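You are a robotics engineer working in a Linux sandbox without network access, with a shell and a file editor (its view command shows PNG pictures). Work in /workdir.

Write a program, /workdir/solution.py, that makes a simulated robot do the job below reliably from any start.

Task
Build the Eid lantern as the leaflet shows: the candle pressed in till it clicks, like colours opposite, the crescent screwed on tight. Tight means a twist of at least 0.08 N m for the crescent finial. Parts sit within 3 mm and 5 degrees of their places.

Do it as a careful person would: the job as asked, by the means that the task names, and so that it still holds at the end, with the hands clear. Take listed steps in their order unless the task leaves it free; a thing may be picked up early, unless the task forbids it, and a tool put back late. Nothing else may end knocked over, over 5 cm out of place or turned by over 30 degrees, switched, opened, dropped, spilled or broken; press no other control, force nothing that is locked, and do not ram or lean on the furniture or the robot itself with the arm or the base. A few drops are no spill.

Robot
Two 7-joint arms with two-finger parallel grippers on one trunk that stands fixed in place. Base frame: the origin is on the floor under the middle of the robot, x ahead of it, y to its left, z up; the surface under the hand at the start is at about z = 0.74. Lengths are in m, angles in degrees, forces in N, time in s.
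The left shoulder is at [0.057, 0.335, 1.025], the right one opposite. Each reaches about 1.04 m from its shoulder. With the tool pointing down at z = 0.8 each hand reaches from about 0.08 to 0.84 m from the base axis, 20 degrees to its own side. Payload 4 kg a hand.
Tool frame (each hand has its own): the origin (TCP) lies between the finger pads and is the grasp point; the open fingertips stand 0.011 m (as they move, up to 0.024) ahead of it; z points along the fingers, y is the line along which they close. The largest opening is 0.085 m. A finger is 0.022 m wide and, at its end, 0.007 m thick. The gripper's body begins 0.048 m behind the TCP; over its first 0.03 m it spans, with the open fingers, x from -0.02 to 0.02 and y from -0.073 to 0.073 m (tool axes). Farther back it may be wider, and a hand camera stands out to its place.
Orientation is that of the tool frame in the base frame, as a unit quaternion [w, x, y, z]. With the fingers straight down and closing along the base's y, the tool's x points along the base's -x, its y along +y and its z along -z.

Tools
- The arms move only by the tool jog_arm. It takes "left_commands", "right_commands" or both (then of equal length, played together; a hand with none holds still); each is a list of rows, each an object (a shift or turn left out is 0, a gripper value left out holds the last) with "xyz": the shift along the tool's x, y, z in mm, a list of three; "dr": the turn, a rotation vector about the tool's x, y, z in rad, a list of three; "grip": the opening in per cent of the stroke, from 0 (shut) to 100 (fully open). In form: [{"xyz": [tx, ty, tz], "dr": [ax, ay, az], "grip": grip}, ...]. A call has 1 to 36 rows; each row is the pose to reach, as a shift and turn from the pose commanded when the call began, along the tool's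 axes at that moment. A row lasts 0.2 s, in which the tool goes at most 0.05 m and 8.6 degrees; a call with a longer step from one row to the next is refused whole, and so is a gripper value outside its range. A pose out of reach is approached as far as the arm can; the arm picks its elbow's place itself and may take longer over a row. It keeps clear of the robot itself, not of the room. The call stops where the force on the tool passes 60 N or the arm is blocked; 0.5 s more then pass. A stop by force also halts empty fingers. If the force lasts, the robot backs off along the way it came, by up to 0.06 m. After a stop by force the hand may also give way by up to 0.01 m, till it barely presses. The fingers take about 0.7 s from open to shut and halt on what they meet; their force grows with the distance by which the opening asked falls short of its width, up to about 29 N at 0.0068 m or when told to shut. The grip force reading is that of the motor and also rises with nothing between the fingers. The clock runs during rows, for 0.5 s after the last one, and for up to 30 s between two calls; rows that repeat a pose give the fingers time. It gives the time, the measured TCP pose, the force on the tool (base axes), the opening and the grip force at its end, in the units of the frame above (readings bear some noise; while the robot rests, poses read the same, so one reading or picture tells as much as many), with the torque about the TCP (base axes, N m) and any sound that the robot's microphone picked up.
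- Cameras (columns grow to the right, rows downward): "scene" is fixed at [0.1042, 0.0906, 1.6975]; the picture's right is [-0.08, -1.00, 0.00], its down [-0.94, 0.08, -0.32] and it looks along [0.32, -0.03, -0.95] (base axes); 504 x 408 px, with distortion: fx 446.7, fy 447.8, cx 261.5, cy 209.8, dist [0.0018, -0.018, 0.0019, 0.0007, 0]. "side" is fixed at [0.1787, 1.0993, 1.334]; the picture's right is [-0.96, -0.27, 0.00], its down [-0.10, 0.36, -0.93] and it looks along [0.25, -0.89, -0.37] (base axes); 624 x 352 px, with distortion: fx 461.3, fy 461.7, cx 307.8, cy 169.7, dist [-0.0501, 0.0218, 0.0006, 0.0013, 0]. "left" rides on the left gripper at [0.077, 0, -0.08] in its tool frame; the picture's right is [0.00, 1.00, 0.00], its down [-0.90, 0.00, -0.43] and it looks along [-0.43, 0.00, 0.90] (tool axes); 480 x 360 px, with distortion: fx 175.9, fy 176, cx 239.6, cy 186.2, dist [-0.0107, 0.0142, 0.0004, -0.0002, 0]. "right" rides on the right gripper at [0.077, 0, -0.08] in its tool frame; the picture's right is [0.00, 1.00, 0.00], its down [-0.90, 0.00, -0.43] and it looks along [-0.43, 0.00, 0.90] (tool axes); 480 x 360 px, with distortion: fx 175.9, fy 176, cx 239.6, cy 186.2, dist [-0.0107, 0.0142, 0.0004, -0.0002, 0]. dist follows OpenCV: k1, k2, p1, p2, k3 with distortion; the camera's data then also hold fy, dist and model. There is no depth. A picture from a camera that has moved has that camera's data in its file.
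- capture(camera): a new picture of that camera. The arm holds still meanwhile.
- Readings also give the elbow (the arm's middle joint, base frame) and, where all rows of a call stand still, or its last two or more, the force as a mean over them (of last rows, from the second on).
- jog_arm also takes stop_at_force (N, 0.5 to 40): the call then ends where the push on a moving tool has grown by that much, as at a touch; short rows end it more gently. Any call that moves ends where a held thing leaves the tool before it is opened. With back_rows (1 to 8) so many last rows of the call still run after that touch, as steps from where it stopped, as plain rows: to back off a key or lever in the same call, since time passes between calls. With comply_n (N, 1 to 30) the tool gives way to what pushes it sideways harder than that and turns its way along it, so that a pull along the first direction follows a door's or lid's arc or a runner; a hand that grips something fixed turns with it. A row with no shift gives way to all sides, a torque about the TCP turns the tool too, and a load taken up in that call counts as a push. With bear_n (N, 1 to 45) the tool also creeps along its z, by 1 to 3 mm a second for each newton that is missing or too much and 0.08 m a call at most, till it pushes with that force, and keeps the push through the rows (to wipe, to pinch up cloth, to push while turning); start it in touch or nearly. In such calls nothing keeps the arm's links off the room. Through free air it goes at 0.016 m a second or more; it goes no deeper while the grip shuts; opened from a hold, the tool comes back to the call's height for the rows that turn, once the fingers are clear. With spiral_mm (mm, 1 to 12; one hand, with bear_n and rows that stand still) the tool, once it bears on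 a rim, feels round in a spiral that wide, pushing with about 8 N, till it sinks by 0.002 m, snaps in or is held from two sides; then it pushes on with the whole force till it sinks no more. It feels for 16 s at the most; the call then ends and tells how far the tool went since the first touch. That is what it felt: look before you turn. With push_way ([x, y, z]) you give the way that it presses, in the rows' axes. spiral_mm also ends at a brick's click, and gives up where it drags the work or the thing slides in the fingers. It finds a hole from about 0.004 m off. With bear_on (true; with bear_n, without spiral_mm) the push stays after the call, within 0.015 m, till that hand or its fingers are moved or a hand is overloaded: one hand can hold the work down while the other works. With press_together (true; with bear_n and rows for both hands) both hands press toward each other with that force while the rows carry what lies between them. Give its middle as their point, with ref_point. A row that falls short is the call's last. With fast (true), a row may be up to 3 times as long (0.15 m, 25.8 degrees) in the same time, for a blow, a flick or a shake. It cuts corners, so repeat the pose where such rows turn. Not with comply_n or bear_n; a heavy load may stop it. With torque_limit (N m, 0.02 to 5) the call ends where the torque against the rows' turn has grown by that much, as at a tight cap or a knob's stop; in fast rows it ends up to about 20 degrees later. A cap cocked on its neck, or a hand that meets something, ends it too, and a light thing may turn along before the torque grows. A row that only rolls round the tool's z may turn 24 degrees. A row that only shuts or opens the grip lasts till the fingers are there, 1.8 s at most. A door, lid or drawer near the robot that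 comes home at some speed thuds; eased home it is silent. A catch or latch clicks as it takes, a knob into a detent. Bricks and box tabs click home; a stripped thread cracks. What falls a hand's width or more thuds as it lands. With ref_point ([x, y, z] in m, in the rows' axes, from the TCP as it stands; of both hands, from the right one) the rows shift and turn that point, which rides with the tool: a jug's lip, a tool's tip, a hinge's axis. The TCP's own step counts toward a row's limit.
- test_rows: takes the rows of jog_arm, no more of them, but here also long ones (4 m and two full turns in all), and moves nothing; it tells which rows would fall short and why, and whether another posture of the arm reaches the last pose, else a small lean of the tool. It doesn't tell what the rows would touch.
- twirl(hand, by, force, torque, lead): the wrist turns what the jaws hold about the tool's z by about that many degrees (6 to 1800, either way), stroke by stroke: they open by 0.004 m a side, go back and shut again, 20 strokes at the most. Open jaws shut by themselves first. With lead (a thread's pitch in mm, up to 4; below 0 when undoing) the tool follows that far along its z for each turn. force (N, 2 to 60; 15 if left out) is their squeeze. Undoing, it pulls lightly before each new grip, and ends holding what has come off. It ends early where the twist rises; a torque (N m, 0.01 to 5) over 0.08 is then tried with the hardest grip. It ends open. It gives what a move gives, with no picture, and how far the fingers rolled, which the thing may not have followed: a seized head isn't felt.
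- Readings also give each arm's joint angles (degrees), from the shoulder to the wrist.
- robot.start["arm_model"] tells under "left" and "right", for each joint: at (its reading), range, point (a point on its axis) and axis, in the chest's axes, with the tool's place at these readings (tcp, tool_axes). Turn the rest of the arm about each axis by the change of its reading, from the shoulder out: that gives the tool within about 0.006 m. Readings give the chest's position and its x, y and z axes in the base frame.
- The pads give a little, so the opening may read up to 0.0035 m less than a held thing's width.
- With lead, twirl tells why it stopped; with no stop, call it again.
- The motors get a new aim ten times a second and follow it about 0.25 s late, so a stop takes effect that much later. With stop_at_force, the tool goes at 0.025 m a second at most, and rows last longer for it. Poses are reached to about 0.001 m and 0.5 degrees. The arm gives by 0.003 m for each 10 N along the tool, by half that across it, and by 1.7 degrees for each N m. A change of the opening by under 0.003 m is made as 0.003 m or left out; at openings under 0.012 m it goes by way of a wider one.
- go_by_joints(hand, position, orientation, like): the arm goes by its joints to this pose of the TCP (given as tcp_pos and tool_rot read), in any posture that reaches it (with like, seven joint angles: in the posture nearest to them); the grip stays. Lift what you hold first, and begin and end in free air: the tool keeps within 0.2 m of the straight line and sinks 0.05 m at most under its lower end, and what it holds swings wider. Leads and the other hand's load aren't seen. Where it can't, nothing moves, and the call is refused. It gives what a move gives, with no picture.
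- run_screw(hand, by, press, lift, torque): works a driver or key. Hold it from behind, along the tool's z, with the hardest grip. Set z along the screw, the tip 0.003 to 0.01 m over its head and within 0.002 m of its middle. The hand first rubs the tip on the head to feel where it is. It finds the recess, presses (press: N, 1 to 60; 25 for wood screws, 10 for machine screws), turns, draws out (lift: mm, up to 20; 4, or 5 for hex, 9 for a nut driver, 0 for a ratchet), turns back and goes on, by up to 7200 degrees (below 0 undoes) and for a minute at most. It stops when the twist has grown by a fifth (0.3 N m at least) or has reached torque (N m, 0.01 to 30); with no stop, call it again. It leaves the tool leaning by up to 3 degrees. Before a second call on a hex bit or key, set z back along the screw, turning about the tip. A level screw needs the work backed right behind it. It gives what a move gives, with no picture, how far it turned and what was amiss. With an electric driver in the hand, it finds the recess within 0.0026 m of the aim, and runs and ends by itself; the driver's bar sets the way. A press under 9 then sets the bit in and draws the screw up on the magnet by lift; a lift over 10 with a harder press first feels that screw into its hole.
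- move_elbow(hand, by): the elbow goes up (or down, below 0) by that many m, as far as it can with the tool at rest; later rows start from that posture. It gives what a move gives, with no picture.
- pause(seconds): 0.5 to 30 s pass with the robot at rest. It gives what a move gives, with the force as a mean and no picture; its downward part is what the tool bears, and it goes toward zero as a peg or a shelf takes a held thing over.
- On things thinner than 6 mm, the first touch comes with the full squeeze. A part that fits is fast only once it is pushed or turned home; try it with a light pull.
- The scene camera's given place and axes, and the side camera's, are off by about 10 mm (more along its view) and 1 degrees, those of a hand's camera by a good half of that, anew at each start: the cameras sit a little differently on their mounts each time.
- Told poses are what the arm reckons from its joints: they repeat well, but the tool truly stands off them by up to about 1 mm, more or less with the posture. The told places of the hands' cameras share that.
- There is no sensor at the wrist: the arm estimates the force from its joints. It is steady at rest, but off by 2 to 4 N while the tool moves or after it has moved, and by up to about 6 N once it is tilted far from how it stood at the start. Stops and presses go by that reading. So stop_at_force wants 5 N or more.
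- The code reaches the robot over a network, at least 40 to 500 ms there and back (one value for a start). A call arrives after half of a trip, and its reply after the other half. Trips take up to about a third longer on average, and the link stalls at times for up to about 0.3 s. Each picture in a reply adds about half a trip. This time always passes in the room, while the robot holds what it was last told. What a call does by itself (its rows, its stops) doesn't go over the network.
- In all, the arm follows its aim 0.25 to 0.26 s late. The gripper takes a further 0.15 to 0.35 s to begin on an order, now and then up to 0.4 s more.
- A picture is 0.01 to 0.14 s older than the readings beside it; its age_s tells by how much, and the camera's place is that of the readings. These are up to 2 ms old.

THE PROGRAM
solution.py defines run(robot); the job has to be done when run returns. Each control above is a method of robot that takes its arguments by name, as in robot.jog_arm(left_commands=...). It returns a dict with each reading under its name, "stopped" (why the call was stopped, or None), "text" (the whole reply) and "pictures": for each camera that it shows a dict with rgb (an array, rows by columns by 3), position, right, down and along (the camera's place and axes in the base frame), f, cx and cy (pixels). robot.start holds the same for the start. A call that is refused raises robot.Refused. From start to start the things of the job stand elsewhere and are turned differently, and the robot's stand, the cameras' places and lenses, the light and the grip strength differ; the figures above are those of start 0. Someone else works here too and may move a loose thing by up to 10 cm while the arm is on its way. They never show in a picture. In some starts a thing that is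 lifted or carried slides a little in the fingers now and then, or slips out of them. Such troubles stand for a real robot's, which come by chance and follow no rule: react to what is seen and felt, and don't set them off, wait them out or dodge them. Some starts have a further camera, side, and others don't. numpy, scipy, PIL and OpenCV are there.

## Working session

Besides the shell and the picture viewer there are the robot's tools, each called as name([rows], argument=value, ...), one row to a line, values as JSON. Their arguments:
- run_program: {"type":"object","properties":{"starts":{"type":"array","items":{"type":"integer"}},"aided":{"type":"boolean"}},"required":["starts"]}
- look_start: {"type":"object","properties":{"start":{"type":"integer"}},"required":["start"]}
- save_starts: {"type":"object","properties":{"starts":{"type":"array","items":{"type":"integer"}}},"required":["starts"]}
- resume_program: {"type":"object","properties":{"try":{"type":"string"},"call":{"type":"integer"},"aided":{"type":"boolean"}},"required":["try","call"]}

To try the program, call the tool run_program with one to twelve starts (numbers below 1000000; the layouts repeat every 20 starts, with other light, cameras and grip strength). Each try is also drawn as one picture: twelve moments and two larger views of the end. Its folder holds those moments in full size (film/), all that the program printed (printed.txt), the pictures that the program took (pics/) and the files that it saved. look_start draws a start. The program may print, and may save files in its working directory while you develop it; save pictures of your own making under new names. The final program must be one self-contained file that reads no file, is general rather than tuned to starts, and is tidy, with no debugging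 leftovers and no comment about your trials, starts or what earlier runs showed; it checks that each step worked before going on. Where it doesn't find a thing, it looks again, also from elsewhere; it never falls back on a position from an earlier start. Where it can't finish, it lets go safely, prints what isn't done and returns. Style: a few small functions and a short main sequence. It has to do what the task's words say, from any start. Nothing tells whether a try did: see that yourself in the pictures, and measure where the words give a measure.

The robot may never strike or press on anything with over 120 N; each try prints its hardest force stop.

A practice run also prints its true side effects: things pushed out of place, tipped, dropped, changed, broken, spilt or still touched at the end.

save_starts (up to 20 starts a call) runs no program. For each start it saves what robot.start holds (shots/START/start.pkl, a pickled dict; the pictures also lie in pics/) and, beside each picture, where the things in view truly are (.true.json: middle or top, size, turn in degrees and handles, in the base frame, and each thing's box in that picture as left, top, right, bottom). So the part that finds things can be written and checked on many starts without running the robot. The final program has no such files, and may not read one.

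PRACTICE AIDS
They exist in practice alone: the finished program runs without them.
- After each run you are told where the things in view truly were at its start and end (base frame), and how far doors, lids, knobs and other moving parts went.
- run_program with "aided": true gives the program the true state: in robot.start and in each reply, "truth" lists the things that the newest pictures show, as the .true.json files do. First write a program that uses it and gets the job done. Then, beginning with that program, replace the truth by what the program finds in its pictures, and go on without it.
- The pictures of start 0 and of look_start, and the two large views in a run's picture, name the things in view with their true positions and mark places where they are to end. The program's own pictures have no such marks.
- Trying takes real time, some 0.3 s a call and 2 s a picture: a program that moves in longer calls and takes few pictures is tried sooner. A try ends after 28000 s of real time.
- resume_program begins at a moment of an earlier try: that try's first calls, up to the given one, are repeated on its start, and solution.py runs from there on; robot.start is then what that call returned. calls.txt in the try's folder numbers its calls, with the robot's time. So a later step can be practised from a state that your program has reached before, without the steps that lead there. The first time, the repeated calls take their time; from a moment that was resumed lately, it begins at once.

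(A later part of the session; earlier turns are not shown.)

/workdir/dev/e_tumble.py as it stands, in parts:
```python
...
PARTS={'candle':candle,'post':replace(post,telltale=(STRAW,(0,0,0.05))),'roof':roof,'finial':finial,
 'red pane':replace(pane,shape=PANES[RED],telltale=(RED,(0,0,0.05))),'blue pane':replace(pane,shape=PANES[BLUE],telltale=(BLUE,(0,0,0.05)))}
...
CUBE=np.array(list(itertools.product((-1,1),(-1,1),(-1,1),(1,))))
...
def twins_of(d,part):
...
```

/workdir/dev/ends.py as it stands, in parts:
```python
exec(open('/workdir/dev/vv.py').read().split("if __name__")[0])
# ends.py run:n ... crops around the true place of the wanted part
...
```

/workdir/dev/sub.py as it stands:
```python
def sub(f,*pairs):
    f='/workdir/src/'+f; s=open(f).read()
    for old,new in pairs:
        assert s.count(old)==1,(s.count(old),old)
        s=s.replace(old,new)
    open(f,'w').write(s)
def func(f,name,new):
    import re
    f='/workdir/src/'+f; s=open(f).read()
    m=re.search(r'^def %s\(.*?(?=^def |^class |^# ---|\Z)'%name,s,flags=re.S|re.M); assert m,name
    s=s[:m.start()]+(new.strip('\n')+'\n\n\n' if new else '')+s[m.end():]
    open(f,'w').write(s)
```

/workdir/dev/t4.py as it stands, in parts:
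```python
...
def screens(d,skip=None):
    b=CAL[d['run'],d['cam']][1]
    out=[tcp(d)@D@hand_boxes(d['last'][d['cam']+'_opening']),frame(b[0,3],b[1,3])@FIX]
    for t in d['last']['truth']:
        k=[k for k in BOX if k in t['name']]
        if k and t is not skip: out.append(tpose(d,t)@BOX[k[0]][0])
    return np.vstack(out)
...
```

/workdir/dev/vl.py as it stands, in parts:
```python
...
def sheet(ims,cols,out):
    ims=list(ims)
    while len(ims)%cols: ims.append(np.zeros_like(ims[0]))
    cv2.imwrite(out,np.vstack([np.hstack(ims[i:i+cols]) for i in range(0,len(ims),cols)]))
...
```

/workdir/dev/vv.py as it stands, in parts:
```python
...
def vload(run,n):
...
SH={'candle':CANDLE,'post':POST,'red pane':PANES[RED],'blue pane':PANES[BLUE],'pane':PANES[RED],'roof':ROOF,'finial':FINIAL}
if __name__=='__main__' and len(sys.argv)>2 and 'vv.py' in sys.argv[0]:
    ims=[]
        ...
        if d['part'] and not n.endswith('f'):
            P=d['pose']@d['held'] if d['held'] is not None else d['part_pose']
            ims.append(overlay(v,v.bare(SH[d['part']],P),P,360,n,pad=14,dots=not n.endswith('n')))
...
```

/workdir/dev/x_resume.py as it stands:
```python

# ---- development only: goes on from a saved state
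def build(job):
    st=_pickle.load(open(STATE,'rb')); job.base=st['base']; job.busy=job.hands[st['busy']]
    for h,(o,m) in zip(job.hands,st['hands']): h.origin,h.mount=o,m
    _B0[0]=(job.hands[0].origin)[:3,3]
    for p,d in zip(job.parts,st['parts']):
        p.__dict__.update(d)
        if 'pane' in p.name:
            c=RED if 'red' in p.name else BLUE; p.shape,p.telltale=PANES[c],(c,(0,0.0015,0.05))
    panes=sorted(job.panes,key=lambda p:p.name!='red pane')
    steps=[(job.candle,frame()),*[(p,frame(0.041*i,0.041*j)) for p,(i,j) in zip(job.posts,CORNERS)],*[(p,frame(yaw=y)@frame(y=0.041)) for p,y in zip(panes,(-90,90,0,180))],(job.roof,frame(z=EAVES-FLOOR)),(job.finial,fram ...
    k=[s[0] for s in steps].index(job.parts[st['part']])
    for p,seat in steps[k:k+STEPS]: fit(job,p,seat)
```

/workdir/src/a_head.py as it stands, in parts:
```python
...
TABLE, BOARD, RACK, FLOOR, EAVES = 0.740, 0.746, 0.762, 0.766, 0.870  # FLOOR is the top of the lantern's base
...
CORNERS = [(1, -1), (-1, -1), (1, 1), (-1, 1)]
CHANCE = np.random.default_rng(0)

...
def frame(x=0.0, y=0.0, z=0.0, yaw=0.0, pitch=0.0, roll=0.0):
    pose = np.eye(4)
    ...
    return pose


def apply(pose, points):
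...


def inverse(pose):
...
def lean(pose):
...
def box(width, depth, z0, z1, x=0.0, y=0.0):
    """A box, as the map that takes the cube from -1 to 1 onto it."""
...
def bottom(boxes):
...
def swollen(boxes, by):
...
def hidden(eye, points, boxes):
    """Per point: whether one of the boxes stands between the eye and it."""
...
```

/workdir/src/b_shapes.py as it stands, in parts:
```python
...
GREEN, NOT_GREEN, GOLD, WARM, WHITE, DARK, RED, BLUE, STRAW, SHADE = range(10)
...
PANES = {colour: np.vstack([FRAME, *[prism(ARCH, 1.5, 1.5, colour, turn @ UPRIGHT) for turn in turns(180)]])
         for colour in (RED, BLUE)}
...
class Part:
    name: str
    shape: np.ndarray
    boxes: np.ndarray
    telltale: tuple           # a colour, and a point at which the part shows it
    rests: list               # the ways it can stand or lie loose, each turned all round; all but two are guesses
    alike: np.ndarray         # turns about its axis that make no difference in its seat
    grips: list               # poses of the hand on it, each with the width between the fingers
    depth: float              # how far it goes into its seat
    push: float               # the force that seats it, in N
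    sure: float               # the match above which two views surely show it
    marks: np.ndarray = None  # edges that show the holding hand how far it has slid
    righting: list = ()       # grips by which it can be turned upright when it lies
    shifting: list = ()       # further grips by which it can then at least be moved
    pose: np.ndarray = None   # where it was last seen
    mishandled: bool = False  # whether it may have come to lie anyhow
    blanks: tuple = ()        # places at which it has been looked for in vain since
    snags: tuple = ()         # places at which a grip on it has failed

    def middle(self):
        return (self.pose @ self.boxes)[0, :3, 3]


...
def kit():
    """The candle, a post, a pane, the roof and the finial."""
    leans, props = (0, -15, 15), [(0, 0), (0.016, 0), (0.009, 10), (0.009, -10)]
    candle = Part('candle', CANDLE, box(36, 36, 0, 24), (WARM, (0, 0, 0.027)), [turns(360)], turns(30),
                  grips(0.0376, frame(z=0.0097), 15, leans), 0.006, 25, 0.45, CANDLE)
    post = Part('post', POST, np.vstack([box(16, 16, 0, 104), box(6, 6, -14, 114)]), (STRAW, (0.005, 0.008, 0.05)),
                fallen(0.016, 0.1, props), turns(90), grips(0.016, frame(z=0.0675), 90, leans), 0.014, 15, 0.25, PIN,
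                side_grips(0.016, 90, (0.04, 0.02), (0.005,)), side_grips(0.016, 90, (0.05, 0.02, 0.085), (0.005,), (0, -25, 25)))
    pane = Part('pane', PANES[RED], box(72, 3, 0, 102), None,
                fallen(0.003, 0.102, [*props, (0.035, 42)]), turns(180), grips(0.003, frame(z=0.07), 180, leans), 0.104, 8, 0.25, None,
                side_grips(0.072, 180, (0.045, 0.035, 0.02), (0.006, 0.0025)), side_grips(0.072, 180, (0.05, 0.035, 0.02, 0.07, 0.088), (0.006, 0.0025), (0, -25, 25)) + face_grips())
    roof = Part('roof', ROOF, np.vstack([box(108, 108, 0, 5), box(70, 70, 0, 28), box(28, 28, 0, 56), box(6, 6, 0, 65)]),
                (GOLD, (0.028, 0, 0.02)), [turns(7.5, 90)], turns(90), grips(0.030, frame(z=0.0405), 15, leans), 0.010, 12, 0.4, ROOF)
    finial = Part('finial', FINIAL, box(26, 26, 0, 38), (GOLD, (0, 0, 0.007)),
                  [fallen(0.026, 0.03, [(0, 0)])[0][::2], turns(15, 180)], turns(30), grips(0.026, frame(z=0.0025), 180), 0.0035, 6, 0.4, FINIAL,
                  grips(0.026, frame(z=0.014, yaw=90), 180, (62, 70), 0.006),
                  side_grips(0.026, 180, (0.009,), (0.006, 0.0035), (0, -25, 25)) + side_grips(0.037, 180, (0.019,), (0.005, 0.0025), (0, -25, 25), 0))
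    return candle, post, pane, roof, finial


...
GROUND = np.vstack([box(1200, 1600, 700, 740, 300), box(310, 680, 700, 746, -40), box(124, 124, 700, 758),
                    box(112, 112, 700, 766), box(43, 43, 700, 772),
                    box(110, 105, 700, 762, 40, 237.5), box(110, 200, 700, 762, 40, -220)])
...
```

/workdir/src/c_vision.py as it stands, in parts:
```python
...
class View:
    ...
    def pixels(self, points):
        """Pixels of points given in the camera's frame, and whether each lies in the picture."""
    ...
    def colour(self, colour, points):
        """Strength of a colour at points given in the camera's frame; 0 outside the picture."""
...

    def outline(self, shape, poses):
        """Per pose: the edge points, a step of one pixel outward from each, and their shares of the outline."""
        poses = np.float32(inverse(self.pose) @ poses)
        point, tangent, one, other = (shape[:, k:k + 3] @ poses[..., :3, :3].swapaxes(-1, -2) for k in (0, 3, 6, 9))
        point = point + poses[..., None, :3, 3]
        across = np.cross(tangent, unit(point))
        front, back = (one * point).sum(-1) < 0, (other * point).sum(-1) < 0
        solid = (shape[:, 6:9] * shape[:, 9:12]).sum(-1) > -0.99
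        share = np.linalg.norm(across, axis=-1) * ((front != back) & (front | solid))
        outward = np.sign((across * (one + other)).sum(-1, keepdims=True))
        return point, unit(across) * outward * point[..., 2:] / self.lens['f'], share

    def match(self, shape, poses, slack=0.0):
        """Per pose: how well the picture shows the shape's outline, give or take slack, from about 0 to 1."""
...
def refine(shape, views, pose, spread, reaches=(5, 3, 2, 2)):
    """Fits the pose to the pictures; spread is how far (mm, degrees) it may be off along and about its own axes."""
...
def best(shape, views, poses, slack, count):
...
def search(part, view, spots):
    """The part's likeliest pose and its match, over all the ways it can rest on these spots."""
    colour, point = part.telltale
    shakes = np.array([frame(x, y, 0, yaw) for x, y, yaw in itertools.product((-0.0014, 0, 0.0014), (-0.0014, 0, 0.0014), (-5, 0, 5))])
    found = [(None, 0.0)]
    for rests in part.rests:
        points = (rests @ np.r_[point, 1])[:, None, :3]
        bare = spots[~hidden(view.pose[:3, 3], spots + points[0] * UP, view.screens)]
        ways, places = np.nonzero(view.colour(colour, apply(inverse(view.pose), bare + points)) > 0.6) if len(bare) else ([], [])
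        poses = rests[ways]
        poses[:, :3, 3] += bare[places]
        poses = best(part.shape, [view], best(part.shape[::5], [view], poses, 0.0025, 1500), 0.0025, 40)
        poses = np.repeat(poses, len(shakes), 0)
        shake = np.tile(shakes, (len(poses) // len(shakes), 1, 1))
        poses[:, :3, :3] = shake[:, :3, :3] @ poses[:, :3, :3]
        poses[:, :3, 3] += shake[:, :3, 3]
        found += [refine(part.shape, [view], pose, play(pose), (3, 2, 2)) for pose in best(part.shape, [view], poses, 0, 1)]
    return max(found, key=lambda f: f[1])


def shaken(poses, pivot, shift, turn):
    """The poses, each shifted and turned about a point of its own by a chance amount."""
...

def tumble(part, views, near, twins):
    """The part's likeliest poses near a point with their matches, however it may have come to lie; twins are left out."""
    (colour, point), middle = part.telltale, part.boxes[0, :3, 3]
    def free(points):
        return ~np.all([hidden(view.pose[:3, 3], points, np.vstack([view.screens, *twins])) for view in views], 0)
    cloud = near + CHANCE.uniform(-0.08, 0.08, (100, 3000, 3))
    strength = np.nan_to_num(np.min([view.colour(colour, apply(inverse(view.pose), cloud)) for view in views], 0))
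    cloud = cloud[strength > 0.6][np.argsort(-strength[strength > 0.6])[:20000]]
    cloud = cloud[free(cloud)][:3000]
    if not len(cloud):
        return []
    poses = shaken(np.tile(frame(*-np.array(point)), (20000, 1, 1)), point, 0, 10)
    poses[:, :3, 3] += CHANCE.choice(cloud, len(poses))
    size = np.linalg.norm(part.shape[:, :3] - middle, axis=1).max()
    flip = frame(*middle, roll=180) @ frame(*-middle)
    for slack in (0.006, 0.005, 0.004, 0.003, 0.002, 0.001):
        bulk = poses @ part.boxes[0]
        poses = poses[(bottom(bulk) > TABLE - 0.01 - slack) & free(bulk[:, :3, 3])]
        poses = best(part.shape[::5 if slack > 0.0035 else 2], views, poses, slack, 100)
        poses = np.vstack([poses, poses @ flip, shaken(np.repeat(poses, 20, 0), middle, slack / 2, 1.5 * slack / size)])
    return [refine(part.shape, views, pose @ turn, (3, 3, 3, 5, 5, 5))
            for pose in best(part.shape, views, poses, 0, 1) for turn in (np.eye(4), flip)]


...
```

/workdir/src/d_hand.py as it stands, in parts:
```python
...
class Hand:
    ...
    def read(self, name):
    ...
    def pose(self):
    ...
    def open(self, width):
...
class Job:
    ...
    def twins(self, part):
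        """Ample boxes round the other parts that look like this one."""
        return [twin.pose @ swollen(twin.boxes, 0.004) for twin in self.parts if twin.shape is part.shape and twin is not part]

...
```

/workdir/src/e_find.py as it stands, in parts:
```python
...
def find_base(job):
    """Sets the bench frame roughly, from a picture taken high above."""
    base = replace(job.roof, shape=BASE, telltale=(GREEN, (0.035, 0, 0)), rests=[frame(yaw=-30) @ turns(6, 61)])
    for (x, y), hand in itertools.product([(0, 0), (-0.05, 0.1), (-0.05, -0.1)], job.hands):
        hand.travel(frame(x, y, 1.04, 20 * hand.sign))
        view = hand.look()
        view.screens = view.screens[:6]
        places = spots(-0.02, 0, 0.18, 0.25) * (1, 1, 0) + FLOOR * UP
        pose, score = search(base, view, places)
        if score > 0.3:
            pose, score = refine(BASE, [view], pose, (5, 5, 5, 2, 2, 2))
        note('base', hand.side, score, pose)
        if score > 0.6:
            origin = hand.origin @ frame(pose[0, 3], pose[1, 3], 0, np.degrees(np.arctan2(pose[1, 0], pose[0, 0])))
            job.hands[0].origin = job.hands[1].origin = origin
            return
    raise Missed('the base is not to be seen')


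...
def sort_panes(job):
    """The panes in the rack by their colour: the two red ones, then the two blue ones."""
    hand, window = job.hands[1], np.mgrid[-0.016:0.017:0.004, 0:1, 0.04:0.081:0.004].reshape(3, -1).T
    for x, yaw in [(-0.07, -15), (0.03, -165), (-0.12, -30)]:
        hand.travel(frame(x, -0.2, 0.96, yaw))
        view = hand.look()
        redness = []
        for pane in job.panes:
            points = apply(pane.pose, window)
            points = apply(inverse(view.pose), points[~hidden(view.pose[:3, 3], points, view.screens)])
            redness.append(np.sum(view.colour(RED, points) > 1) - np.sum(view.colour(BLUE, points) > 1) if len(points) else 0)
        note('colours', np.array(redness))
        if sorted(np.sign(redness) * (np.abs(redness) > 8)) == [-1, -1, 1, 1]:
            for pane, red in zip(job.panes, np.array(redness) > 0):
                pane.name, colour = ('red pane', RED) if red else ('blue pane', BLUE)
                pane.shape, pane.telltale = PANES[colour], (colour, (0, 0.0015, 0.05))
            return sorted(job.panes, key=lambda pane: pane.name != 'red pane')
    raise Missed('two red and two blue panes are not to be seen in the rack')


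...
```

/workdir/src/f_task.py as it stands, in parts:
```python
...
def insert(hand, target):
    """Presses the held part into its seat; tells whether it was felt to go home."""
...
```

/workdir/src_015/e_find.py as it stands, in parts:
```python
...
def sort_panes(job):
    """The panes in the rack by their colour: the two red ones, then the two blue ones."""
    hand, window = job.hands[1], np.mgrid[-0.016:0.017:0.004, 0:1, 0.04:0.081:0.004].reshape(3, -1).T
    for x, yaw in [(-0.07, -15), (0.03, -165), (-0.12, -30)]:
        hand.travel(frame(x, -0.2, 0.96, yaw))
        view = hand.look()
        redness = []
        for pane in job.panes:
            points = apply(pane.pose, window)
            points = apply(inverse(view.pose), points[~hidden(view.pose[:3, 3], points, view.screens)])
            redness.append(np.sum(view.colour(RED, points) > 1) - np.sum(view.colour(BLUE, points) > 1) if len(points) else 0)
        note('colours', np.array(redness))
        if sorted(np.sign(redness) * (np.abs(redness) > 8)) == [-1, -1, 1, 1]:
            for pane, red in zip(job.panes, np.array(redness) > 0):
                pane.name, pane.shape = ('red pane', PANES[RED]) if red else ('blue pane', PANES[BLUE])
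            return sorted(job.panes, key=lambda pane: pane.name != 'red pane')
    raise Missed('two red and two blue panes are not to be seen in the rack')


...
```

```bash
cd /workdir; python3 - <<'E'
import sys; sys.path.insert(0,'dev')
from sub import *
sub('c_vision.py',
('''    def outline(self''','''    def without(self, boxes):
        """This view with all that it shows of these boxes painted out."""
        view, mask = copy(self), np.zeros(self.lens['rgb'].shape[:2], np.uint8)
        for one in boxes:
            u, v, _ = self.pixels(apply(inverse(self.pose) @ one, CUBE))
            cv2.fillConvexPoly(mask, cv2.convexHull(np.int32(np.c_[u, v])), 1)
        view.maps = np.where(np.tile(mask, (SHADE + 1, 1)), np.nan, self.maps)
        return view

    def outline(self'''),
('''def tumble(part, views, near, twins):
    """The part's likeliest poses near a point with their matches, however it may have come to lie; twins are left out."""
''','''def tumble(part, views, space):
    """The part's likeliest poses within a box, with their matches, however it may have come to lie."""
'''),
("hidden(view.pose[:3, 3], points, np.vstack([view.screens, *twins]))","hidden(view.pose[:3, 3], points, view.screens)"),
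("cloud = near + CHANCE.uniform(-0.08, 0.08, (100, 3000, 3))","cloud = apply(space, CHANCE.uniform(-1, 1, (200, 3000, 3)))"))
sub('a_head.py',("CHANCE =","CUBE = np.array(list(itertools.product((-1, 1), repeat=3)))\nCHANCE ="))
sub('d_hand.py',("return [twin.pose @ swollen(twin.boxes, 0.004) for twin in self.parts if twin.shape is part.shape and twin is not part]",
"return [twin.pose @ swollen(twin.boxes, 0.002)[0] for twin in self.parts if twin.shape is part.shape and twin is not part]"))
E
cat > dev/e_tum3.py <<'E'
exec(open("/workdir/dev/e_tum2.py").read().split("\ndef test")[0])
BENCH=box(560,900,740,930)[0]
def t3(run,ns,name):
    part=PARTS[name]
    for n in ns:
        ds=[vload(run,k) for k in (n-1,n)]; d=ds[1][0]; d['part']=name
        known=d['screens'][10+len(GROUND):]
        alltruth=[t for k in ns for t in vload(run,k)[0]['truth']]
        d['truth']=alltruth
        tw=twins_of(d,part)
        T=[apply(inverse(d['origin']),np.array(t['centre'])) for t in alltruth if name.split()[-1] in t['name'] and name.split()[0] in t['name']]
        T=[x for x in T if np.linalg.norm(known[:,:3,3]-x,axis=1).min()>0.012]
        vs=[v.without(tw) for _,v in ds]
        t0=time.time(); f=tumble(part,vs,BENCH)
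        if not f: print(run,n,'none'); continue
        p,s=max(f,key=lambda x:x[1]); m=(p@part.boxes)[0,:3,3]
        print(run,n,name,'%.2f'%s,(m*1000).round(),'lean %.0f'%lean(p),'err %.0f'%(1000*np.linalg.norm(m-T[0])) if T else '?','%.1fs'%(time.time()-t0))
if 'e_tum3' in sys.argv[0]:
    t3('030_start3',range(97,103),'blue pane')
    t3('030_start7',range(91,97),'blue pane')
    t3('026_start3',range(44,50),'red pane')
    t3('026_start17',range(79,85),'blue pane')
E
python3 dev/e_tum3.py; grep -n "survey.*post" runs/02*/log.txt | head
```

```text
030_start3 97 blue pane 0.08 [ 20. -31. 764.] lean 100 err 53 3.0s
030_start3 98 none
030_start3 99 blue pane 0.13 [-129.  235.  801.] lean 138 err 348 3.0s
030_start3 100 blue pane 0.05 [  1. -27. 800.] lean 138 err 72 3.2s
030_start3 101 blue pane 0.21 [  5. -35. 776.] lean 96 err 62 3.2s
030_start3 102 blue pane 0.14 [ 21.  -7. 828.] lean 73 err 80 3.1s
030_start7 91 blue pane 0.07 [-132.  103.  759.] lean 19 err 193 2.7s
030_start7 92 blue pane 0.42 [-10.  21. 885.] lean 48 err 1 3.0s
030_start7 93 blue pane 0.21 [-18.  10. 876.] lean 27 err 17 2.4s
030_start7 94 none
030_start7 95 blue pane 0.38 [ -9.  22. 883.] lean 47 err 2 2.5s
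030_start7 96 blue pane 0.53 [ -9.  21. 884.] lean 47 err 1 2.5s
026_start3 44 red pane 0.31 [  9. -60. 789.] lean 7 err 19 2.8s
026_start3 45 none
026_start3 46 none
026_start3 47 none
026_start3 48 none
026_start3 49 none
026_start17 79 blue pane 0.12 [-52.   7. 811.] lean 159 err 81 2.0s
026_start17 80 blue pane 0.09 [228.  31. 907.] lean 99 err 283 2.6s
026_start17 81 blue pane 0.14 [-101.  224.  799.] lean 48 err 302 2.5s
026_start17 82 blue pane 0.07 [ 16.  35. 795.] lean 105 err 102 2.1s
026_start17 83 blue pane 0.08 [ 24.  45. 763.] lean 151 err 118 2.5s
026_start17 84 blue pane 0.62 [-14. -63. 792.] lean 158 err 3 2.5s
runs/020_start0/log.txt:42: 137 #29 survey 0 post 0.307 [10.9 145.2 773.2 138.7 -0.3 100.0] 
runs/020_start0/log.txt:43: 160 #30 survey 1 post 0.447 [28.2 -200.5 754.0 91.8 0.0 90.0] 
runs/020_start0/log.txt:44: 176 #31 survey 2 post 0.312 [-22.4 142.6 770.0 70.9 0.0 90.0] 
runs/020_start0/log.txt:45: 193 #32 survey 3 post 0.223 [55.6 173.5 754.2 -55.1 -0.2 80.0] 
runs/020_start0/log.txt:46: 210 #33 survey 4 post 0.206 [109.1 -280.0 771.2 -136.9 -0.0 100.0] 
runs/020_start0/log.txt:47: 225 #34 survey 5 post 0.335 [-147.4 145.9 772.3 -173.6 1.0 100.0] 
runs/020_start0/log.txt:48: 245 #35 survey 6 post 0.282 [59.6 -45.3 754.0 -179.8 0.0 90.0] 
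runs/020_start0/log.txt:60: 299 #44 survey 0 post 0.548 [57.5 -419.2 747.8 -171.6 -0.5 80.0] 
runs/020_start0/log.txt:61: 316 #45 survey 1 post 0.557 [14.5 -199.8 771.0 91.3 -0.2 100.0] 
runs/020_start0/log.txt:62: 333 #46 survey 2 post 0.383 [-2.8 135.8 772.1 72.5 -0.1 100.0] 
```

```bash
cd /workdir; cat > /tmp/a.py <<'E'
exec(open("/workdir/dev/e_tum3.py").read())
ims=[]
for run,ns,name,col,c in (('026_start3',(43,44,45),'red pane',RED,(5,-74,800)),('030_start3',range(96,103),'blue pane',BLUE,(62,-55,780))):
    alltruth=[t for k in ns for t in vload(run,k)[0]['truth']]
    for n in ns:
        d,v=vload(run,n); d['part']=name; d['truth']=alltruth; w=v.without(twins_of(d,PARTS[name]))
        m=w.maps[col*360:(col+1)*360]; im=np.ascontiguousarray(d['pic']['rgb'][:,:,::-1]).copy()
        im[np.isnan(m)]//=3; im[np.nan_to_num(m)>0.6]=(0,255,0)
        u,vv,_=v.pixels(apply(inverse(v.pose),np.array(c)/1000)); cv2.circle(im,(int(u),int(vv)),25,(255,0,255),1)
        ims.append(np.ascontiguousarray(im[::-1,::-1]))
sheet(ims,4,'/workdir/v/m.png')
E
python3 /tmp/a.py
```

```text
(no output)
```

View /workdir/v/m.png

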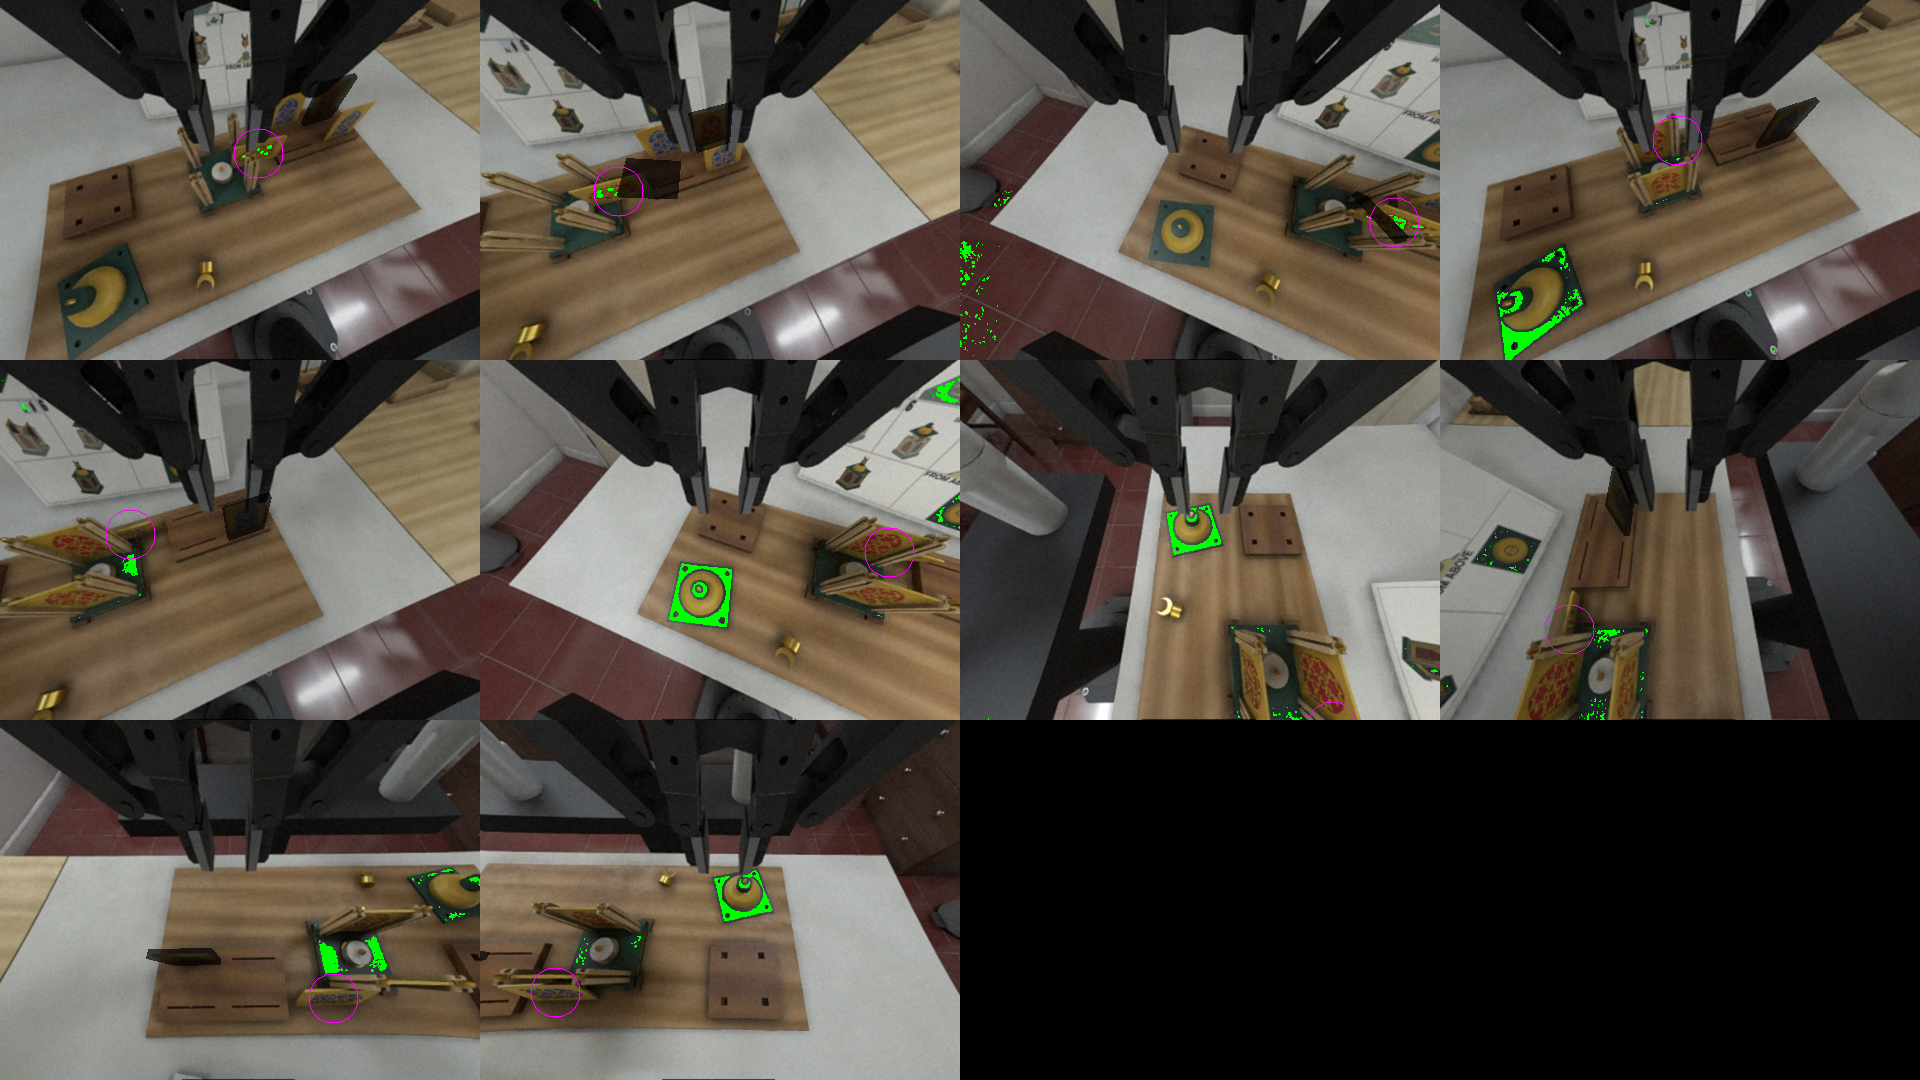

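```bash
cd /workdir; python3 - <<'E'
import sys; sys.path.insert(0,'dev')
from sub import *
func('c_vision.py','tumble','''
def tumble(part, views, space):
    """The part's likeliest poses within a box, with their matches, however it may have come to lie."""
    (colour, points), middle = part.telltale, part.boxes[0, :3, 3]
    def in_sight(points):
        return ~np.all([hidden(view.pose[:3, 3], points, view.screens) for view in views], 0)
    cloud = apply(space, CHANCE.uniform(-1, 1, (200, 3000, 3)))
    strengths = [view.without(view.things).colour(colour, apply(inverse(view.pose), cloud)) for view in views]
    strengths = np.sort(np.tanh(np.maximum(np.nan_to_num(strengths), 0)), 0)
    showing = strengths[-2] > 0.5
    cloud = cloud[showing][np.argsort(-strengths.sum(0)[showing] * CHANCE.uniform(0.8, 1, showing.sum()))[:10000]]
    cloud = cloud[in_sight(cloud)][:2000]
    if not len(cloud):
        return []
    poses = shaken(np.tile(np.eye(4), (30000, 1, 1)), middle, 0, 10)
    poses[:, :3, 3] = CHANCE.choice(cloud, len(poses)) - (poses[:, :3, :3] @ CHANCE.choice(points, len(poses))[..., None])[..., 0]
    size = np.linalg.norm(part.shape[:, :3] - middle, axis=1).max()
    flip = frame(*middle, roll=180) @ frame(*-middle)
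    for slack in (0.006, 0.005, 0.004, 0.003, 0.002, 0.001):
        bulk = poses @ part.boxes[0]
        poses = poses[(bottom(bulk) > TABLE - 0.01 - slack) & in_sight(bulk[:, :3, 3])]
        poses = best(part.shape[::5 if slack > 0.0035 else 2], views, poses, slack, 100)
        poses = np.vstack([poses, poses @ flip, shaken(np.repeat(poses, 20, 0), middle, slack / 2, 1.5 * slack / size)])
    poses = best(part.shape, views, poses, 0, 1)
    return [refine(part.shape, sorted(views, key=lambda view: -view.match(part.shape, pose))[:2], pose @ turn, (3, 3, 3, 5, 5, 5))
            for pose in poses for turn in (np.eye(4), flip)]
''')
sub('c_vision.py',("    colour, point = part.telltale\n","    colour, (point, *_) = part.telltale\n"))
sub('b_shapes.py',("(WARM, (0, 0, 0.027))","(WARM, [(0, 0, 0.027)])"),("(STRAW, (0.005, 0.008, 0.05))","(STRAW, [(0.005, 0.008, z) for z in (0.05, 0.02, 0.08)])"),
("box(72, 3, 0, 102), None,","box(72, 3, 0, 102), (GOLD, [(0, 0, 0.006), *[(x, 0, z) for x in (-0.03, 0.03) for z in (0.01, 0.05, 0.092)]]),"),
("(GOLD, (0.028, 0, 0.02))","(GOLD, [(0.028, 0, 0.02)])"),("(GOLD, (0, 0, 0.007))","(GOLD, [(0, 0, 0.007)])"),
("# a colour, and a point at which the part shows it","# a colour, and points at which the part shows it"))
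sub('e_find.py',("telltale=(GREEN, (0.035, 0, 0))","telltale=(GREEN, [(0.035, 0, 0)])"),
("""                pane.name, colour = ('red pane', RED) if red else ('blue pane', BLUE)
                pane.shape, pane.telltale = PANES[colour], (colour, (0, 0.0015, 0.05))
""","""                pane.name, pane.shape = ('red pane', PANES[RED]) if red else ('blue pane', PANES[BLUE])
"""))
E
sed -i 's/p.shape,p.telltale=PANES\[c\],(c,(0,0.0015,0.05))/p.shape=PANES[c]/' dev/x_resume.py
cat > dev/e_tum3.py <<'E'
exec(open('/workdir/dev/vv.py').read().split("if __name__")[0])
import os
candle,post,pane,roof,finial=kit()
PARTS={'candle':candle,'post':post,'roof':roof,'finial':finial,'red pane':replace(pane,shape=PANES[RED]),'blue pane':replace(pane,shape=PANES[BLUE])}
BENCH=box(560,900,740,930)[0]
def setup(run,ns,name):
    part=PARTS[name]; ds=[vload(run,k) for k in ns]; d=ds[0][0]
    known=d['screens'][10+len(GROUND):]; mine=np.linalg.norm(part.boxes[0,:3,:3],axis=0)
    alltruth=[(apply(inverse(d['origin']),np.array(t['centre'])),t) for dd,_ in ds for t in dd['truth']]
    tw=[k for k in known if abs(np.linalg.norm(k[:3,:3],axis=0)-mine).max()<1e-4 and ('pane' not in name or min(alltruth,key=lambda t:np.linalg.norm(t[0]-k[:3,3]))[1]['name'][:3]==name[:3])]
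    T=[(c,t) for c,t in alltruth if name.split()[-1] in t['name'] and name.split()[0] in t['name'] and np.linalg.norm(known[:,:3,3]-c,axis=1).min()>0.012]
    vs=[]
    for dd,v in ds:
        v.things=known; v.screens=np.vstack([v.screens[:10],GROUND,known]); vs.append(v.without([swollen(k[None],0.002)[0] for k in tw]))
    return part,vs,T,d
def t3(run,ns,name=None,local=False,reps=1):
    name=name or vload(run,ns[0])[0]['part']
    part,vs,T,d=setup(run,ns,name)
    if not T: return
    if local:
        mid=(d['part_pose']@part.boxes)[0,:3,3]; T=[min(T,key=lambda x:np.linalg.norm(x[0]-mid))]
        if np.linalg.norm(T[0][0]-mid)>0.1: return
    out=[];t0=time.time()
    for _ in range(reps):
        f=tumble(part,vs,frame(*mid)@box(180,180,-80,80)[0] if local else BENCH)
        if not f: out.append('none'); continue
        p,s=max(f,key=lambda x:x[1]); pts=apply(p,part.shape[:,:3]); m=(pts.min(0)+pts.max(0))/2
        out.append('%.2f l%.0f e%.0f'%(s,lean(p),1000*np.linalg.norm(m-T[0][0])))
    print(run,ns[0],len(ns),name,'t%d'%T[0][1]['tilt'],' | '.join(out),'%.1fs'%((time.time()-t0)/reps),flush=True)
if 'e_tum3' in sys.argv[0]:
    for run,a,name in (('030_start3',96,'blue pane'),('030_start7',90,'blue pane'),('026_start3',43,'red pane'),('026_start17',78,'blue pane'),('020_start0',29,'post')):
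        for n in (3,7): t3(run,range(a,a+n),name,reps=2)
E
python3 dev/e_tum3.py
```

```text
030_start3 96 3 blue pane t90 0.16 l94 e143 | 0.07 l30 e151 4.5s
030_start3 96 7 blue pane t90 0.45 l177 e54 | 0.35 l43 e57 8.5s
030_start7 90 3 blue pane t47 0.42 l48 e1 | 0.42 l48 e1 4.5s
030_start7 90 7 blue pane t47 0.50 l47 e2 | 0.53 l47 e1 14.2s
026_start3 43 3 red pane t85 0.51 l96 e3 | 0.50 l97 e3 6.9s
026_start3 43 7 red pane t85 0.54 l96 e4 | 0.54 l96 e4 13.2s
026_start17 78 3 blue pane t158 0.35 l159 e4 | 0.36 l21 e3 5.4s
026_start17 78 7 blue pane t158 0.64 l158 e2 | 0.64 l158 e2 8.8s
020_start0 29 3 post t0 0.39 l56 e281 | 0.41 l55 e280 6.2s
020_start0 29 7 post t0 0.20 l94 e150 | 0.21 l93 e150 11.0s
```

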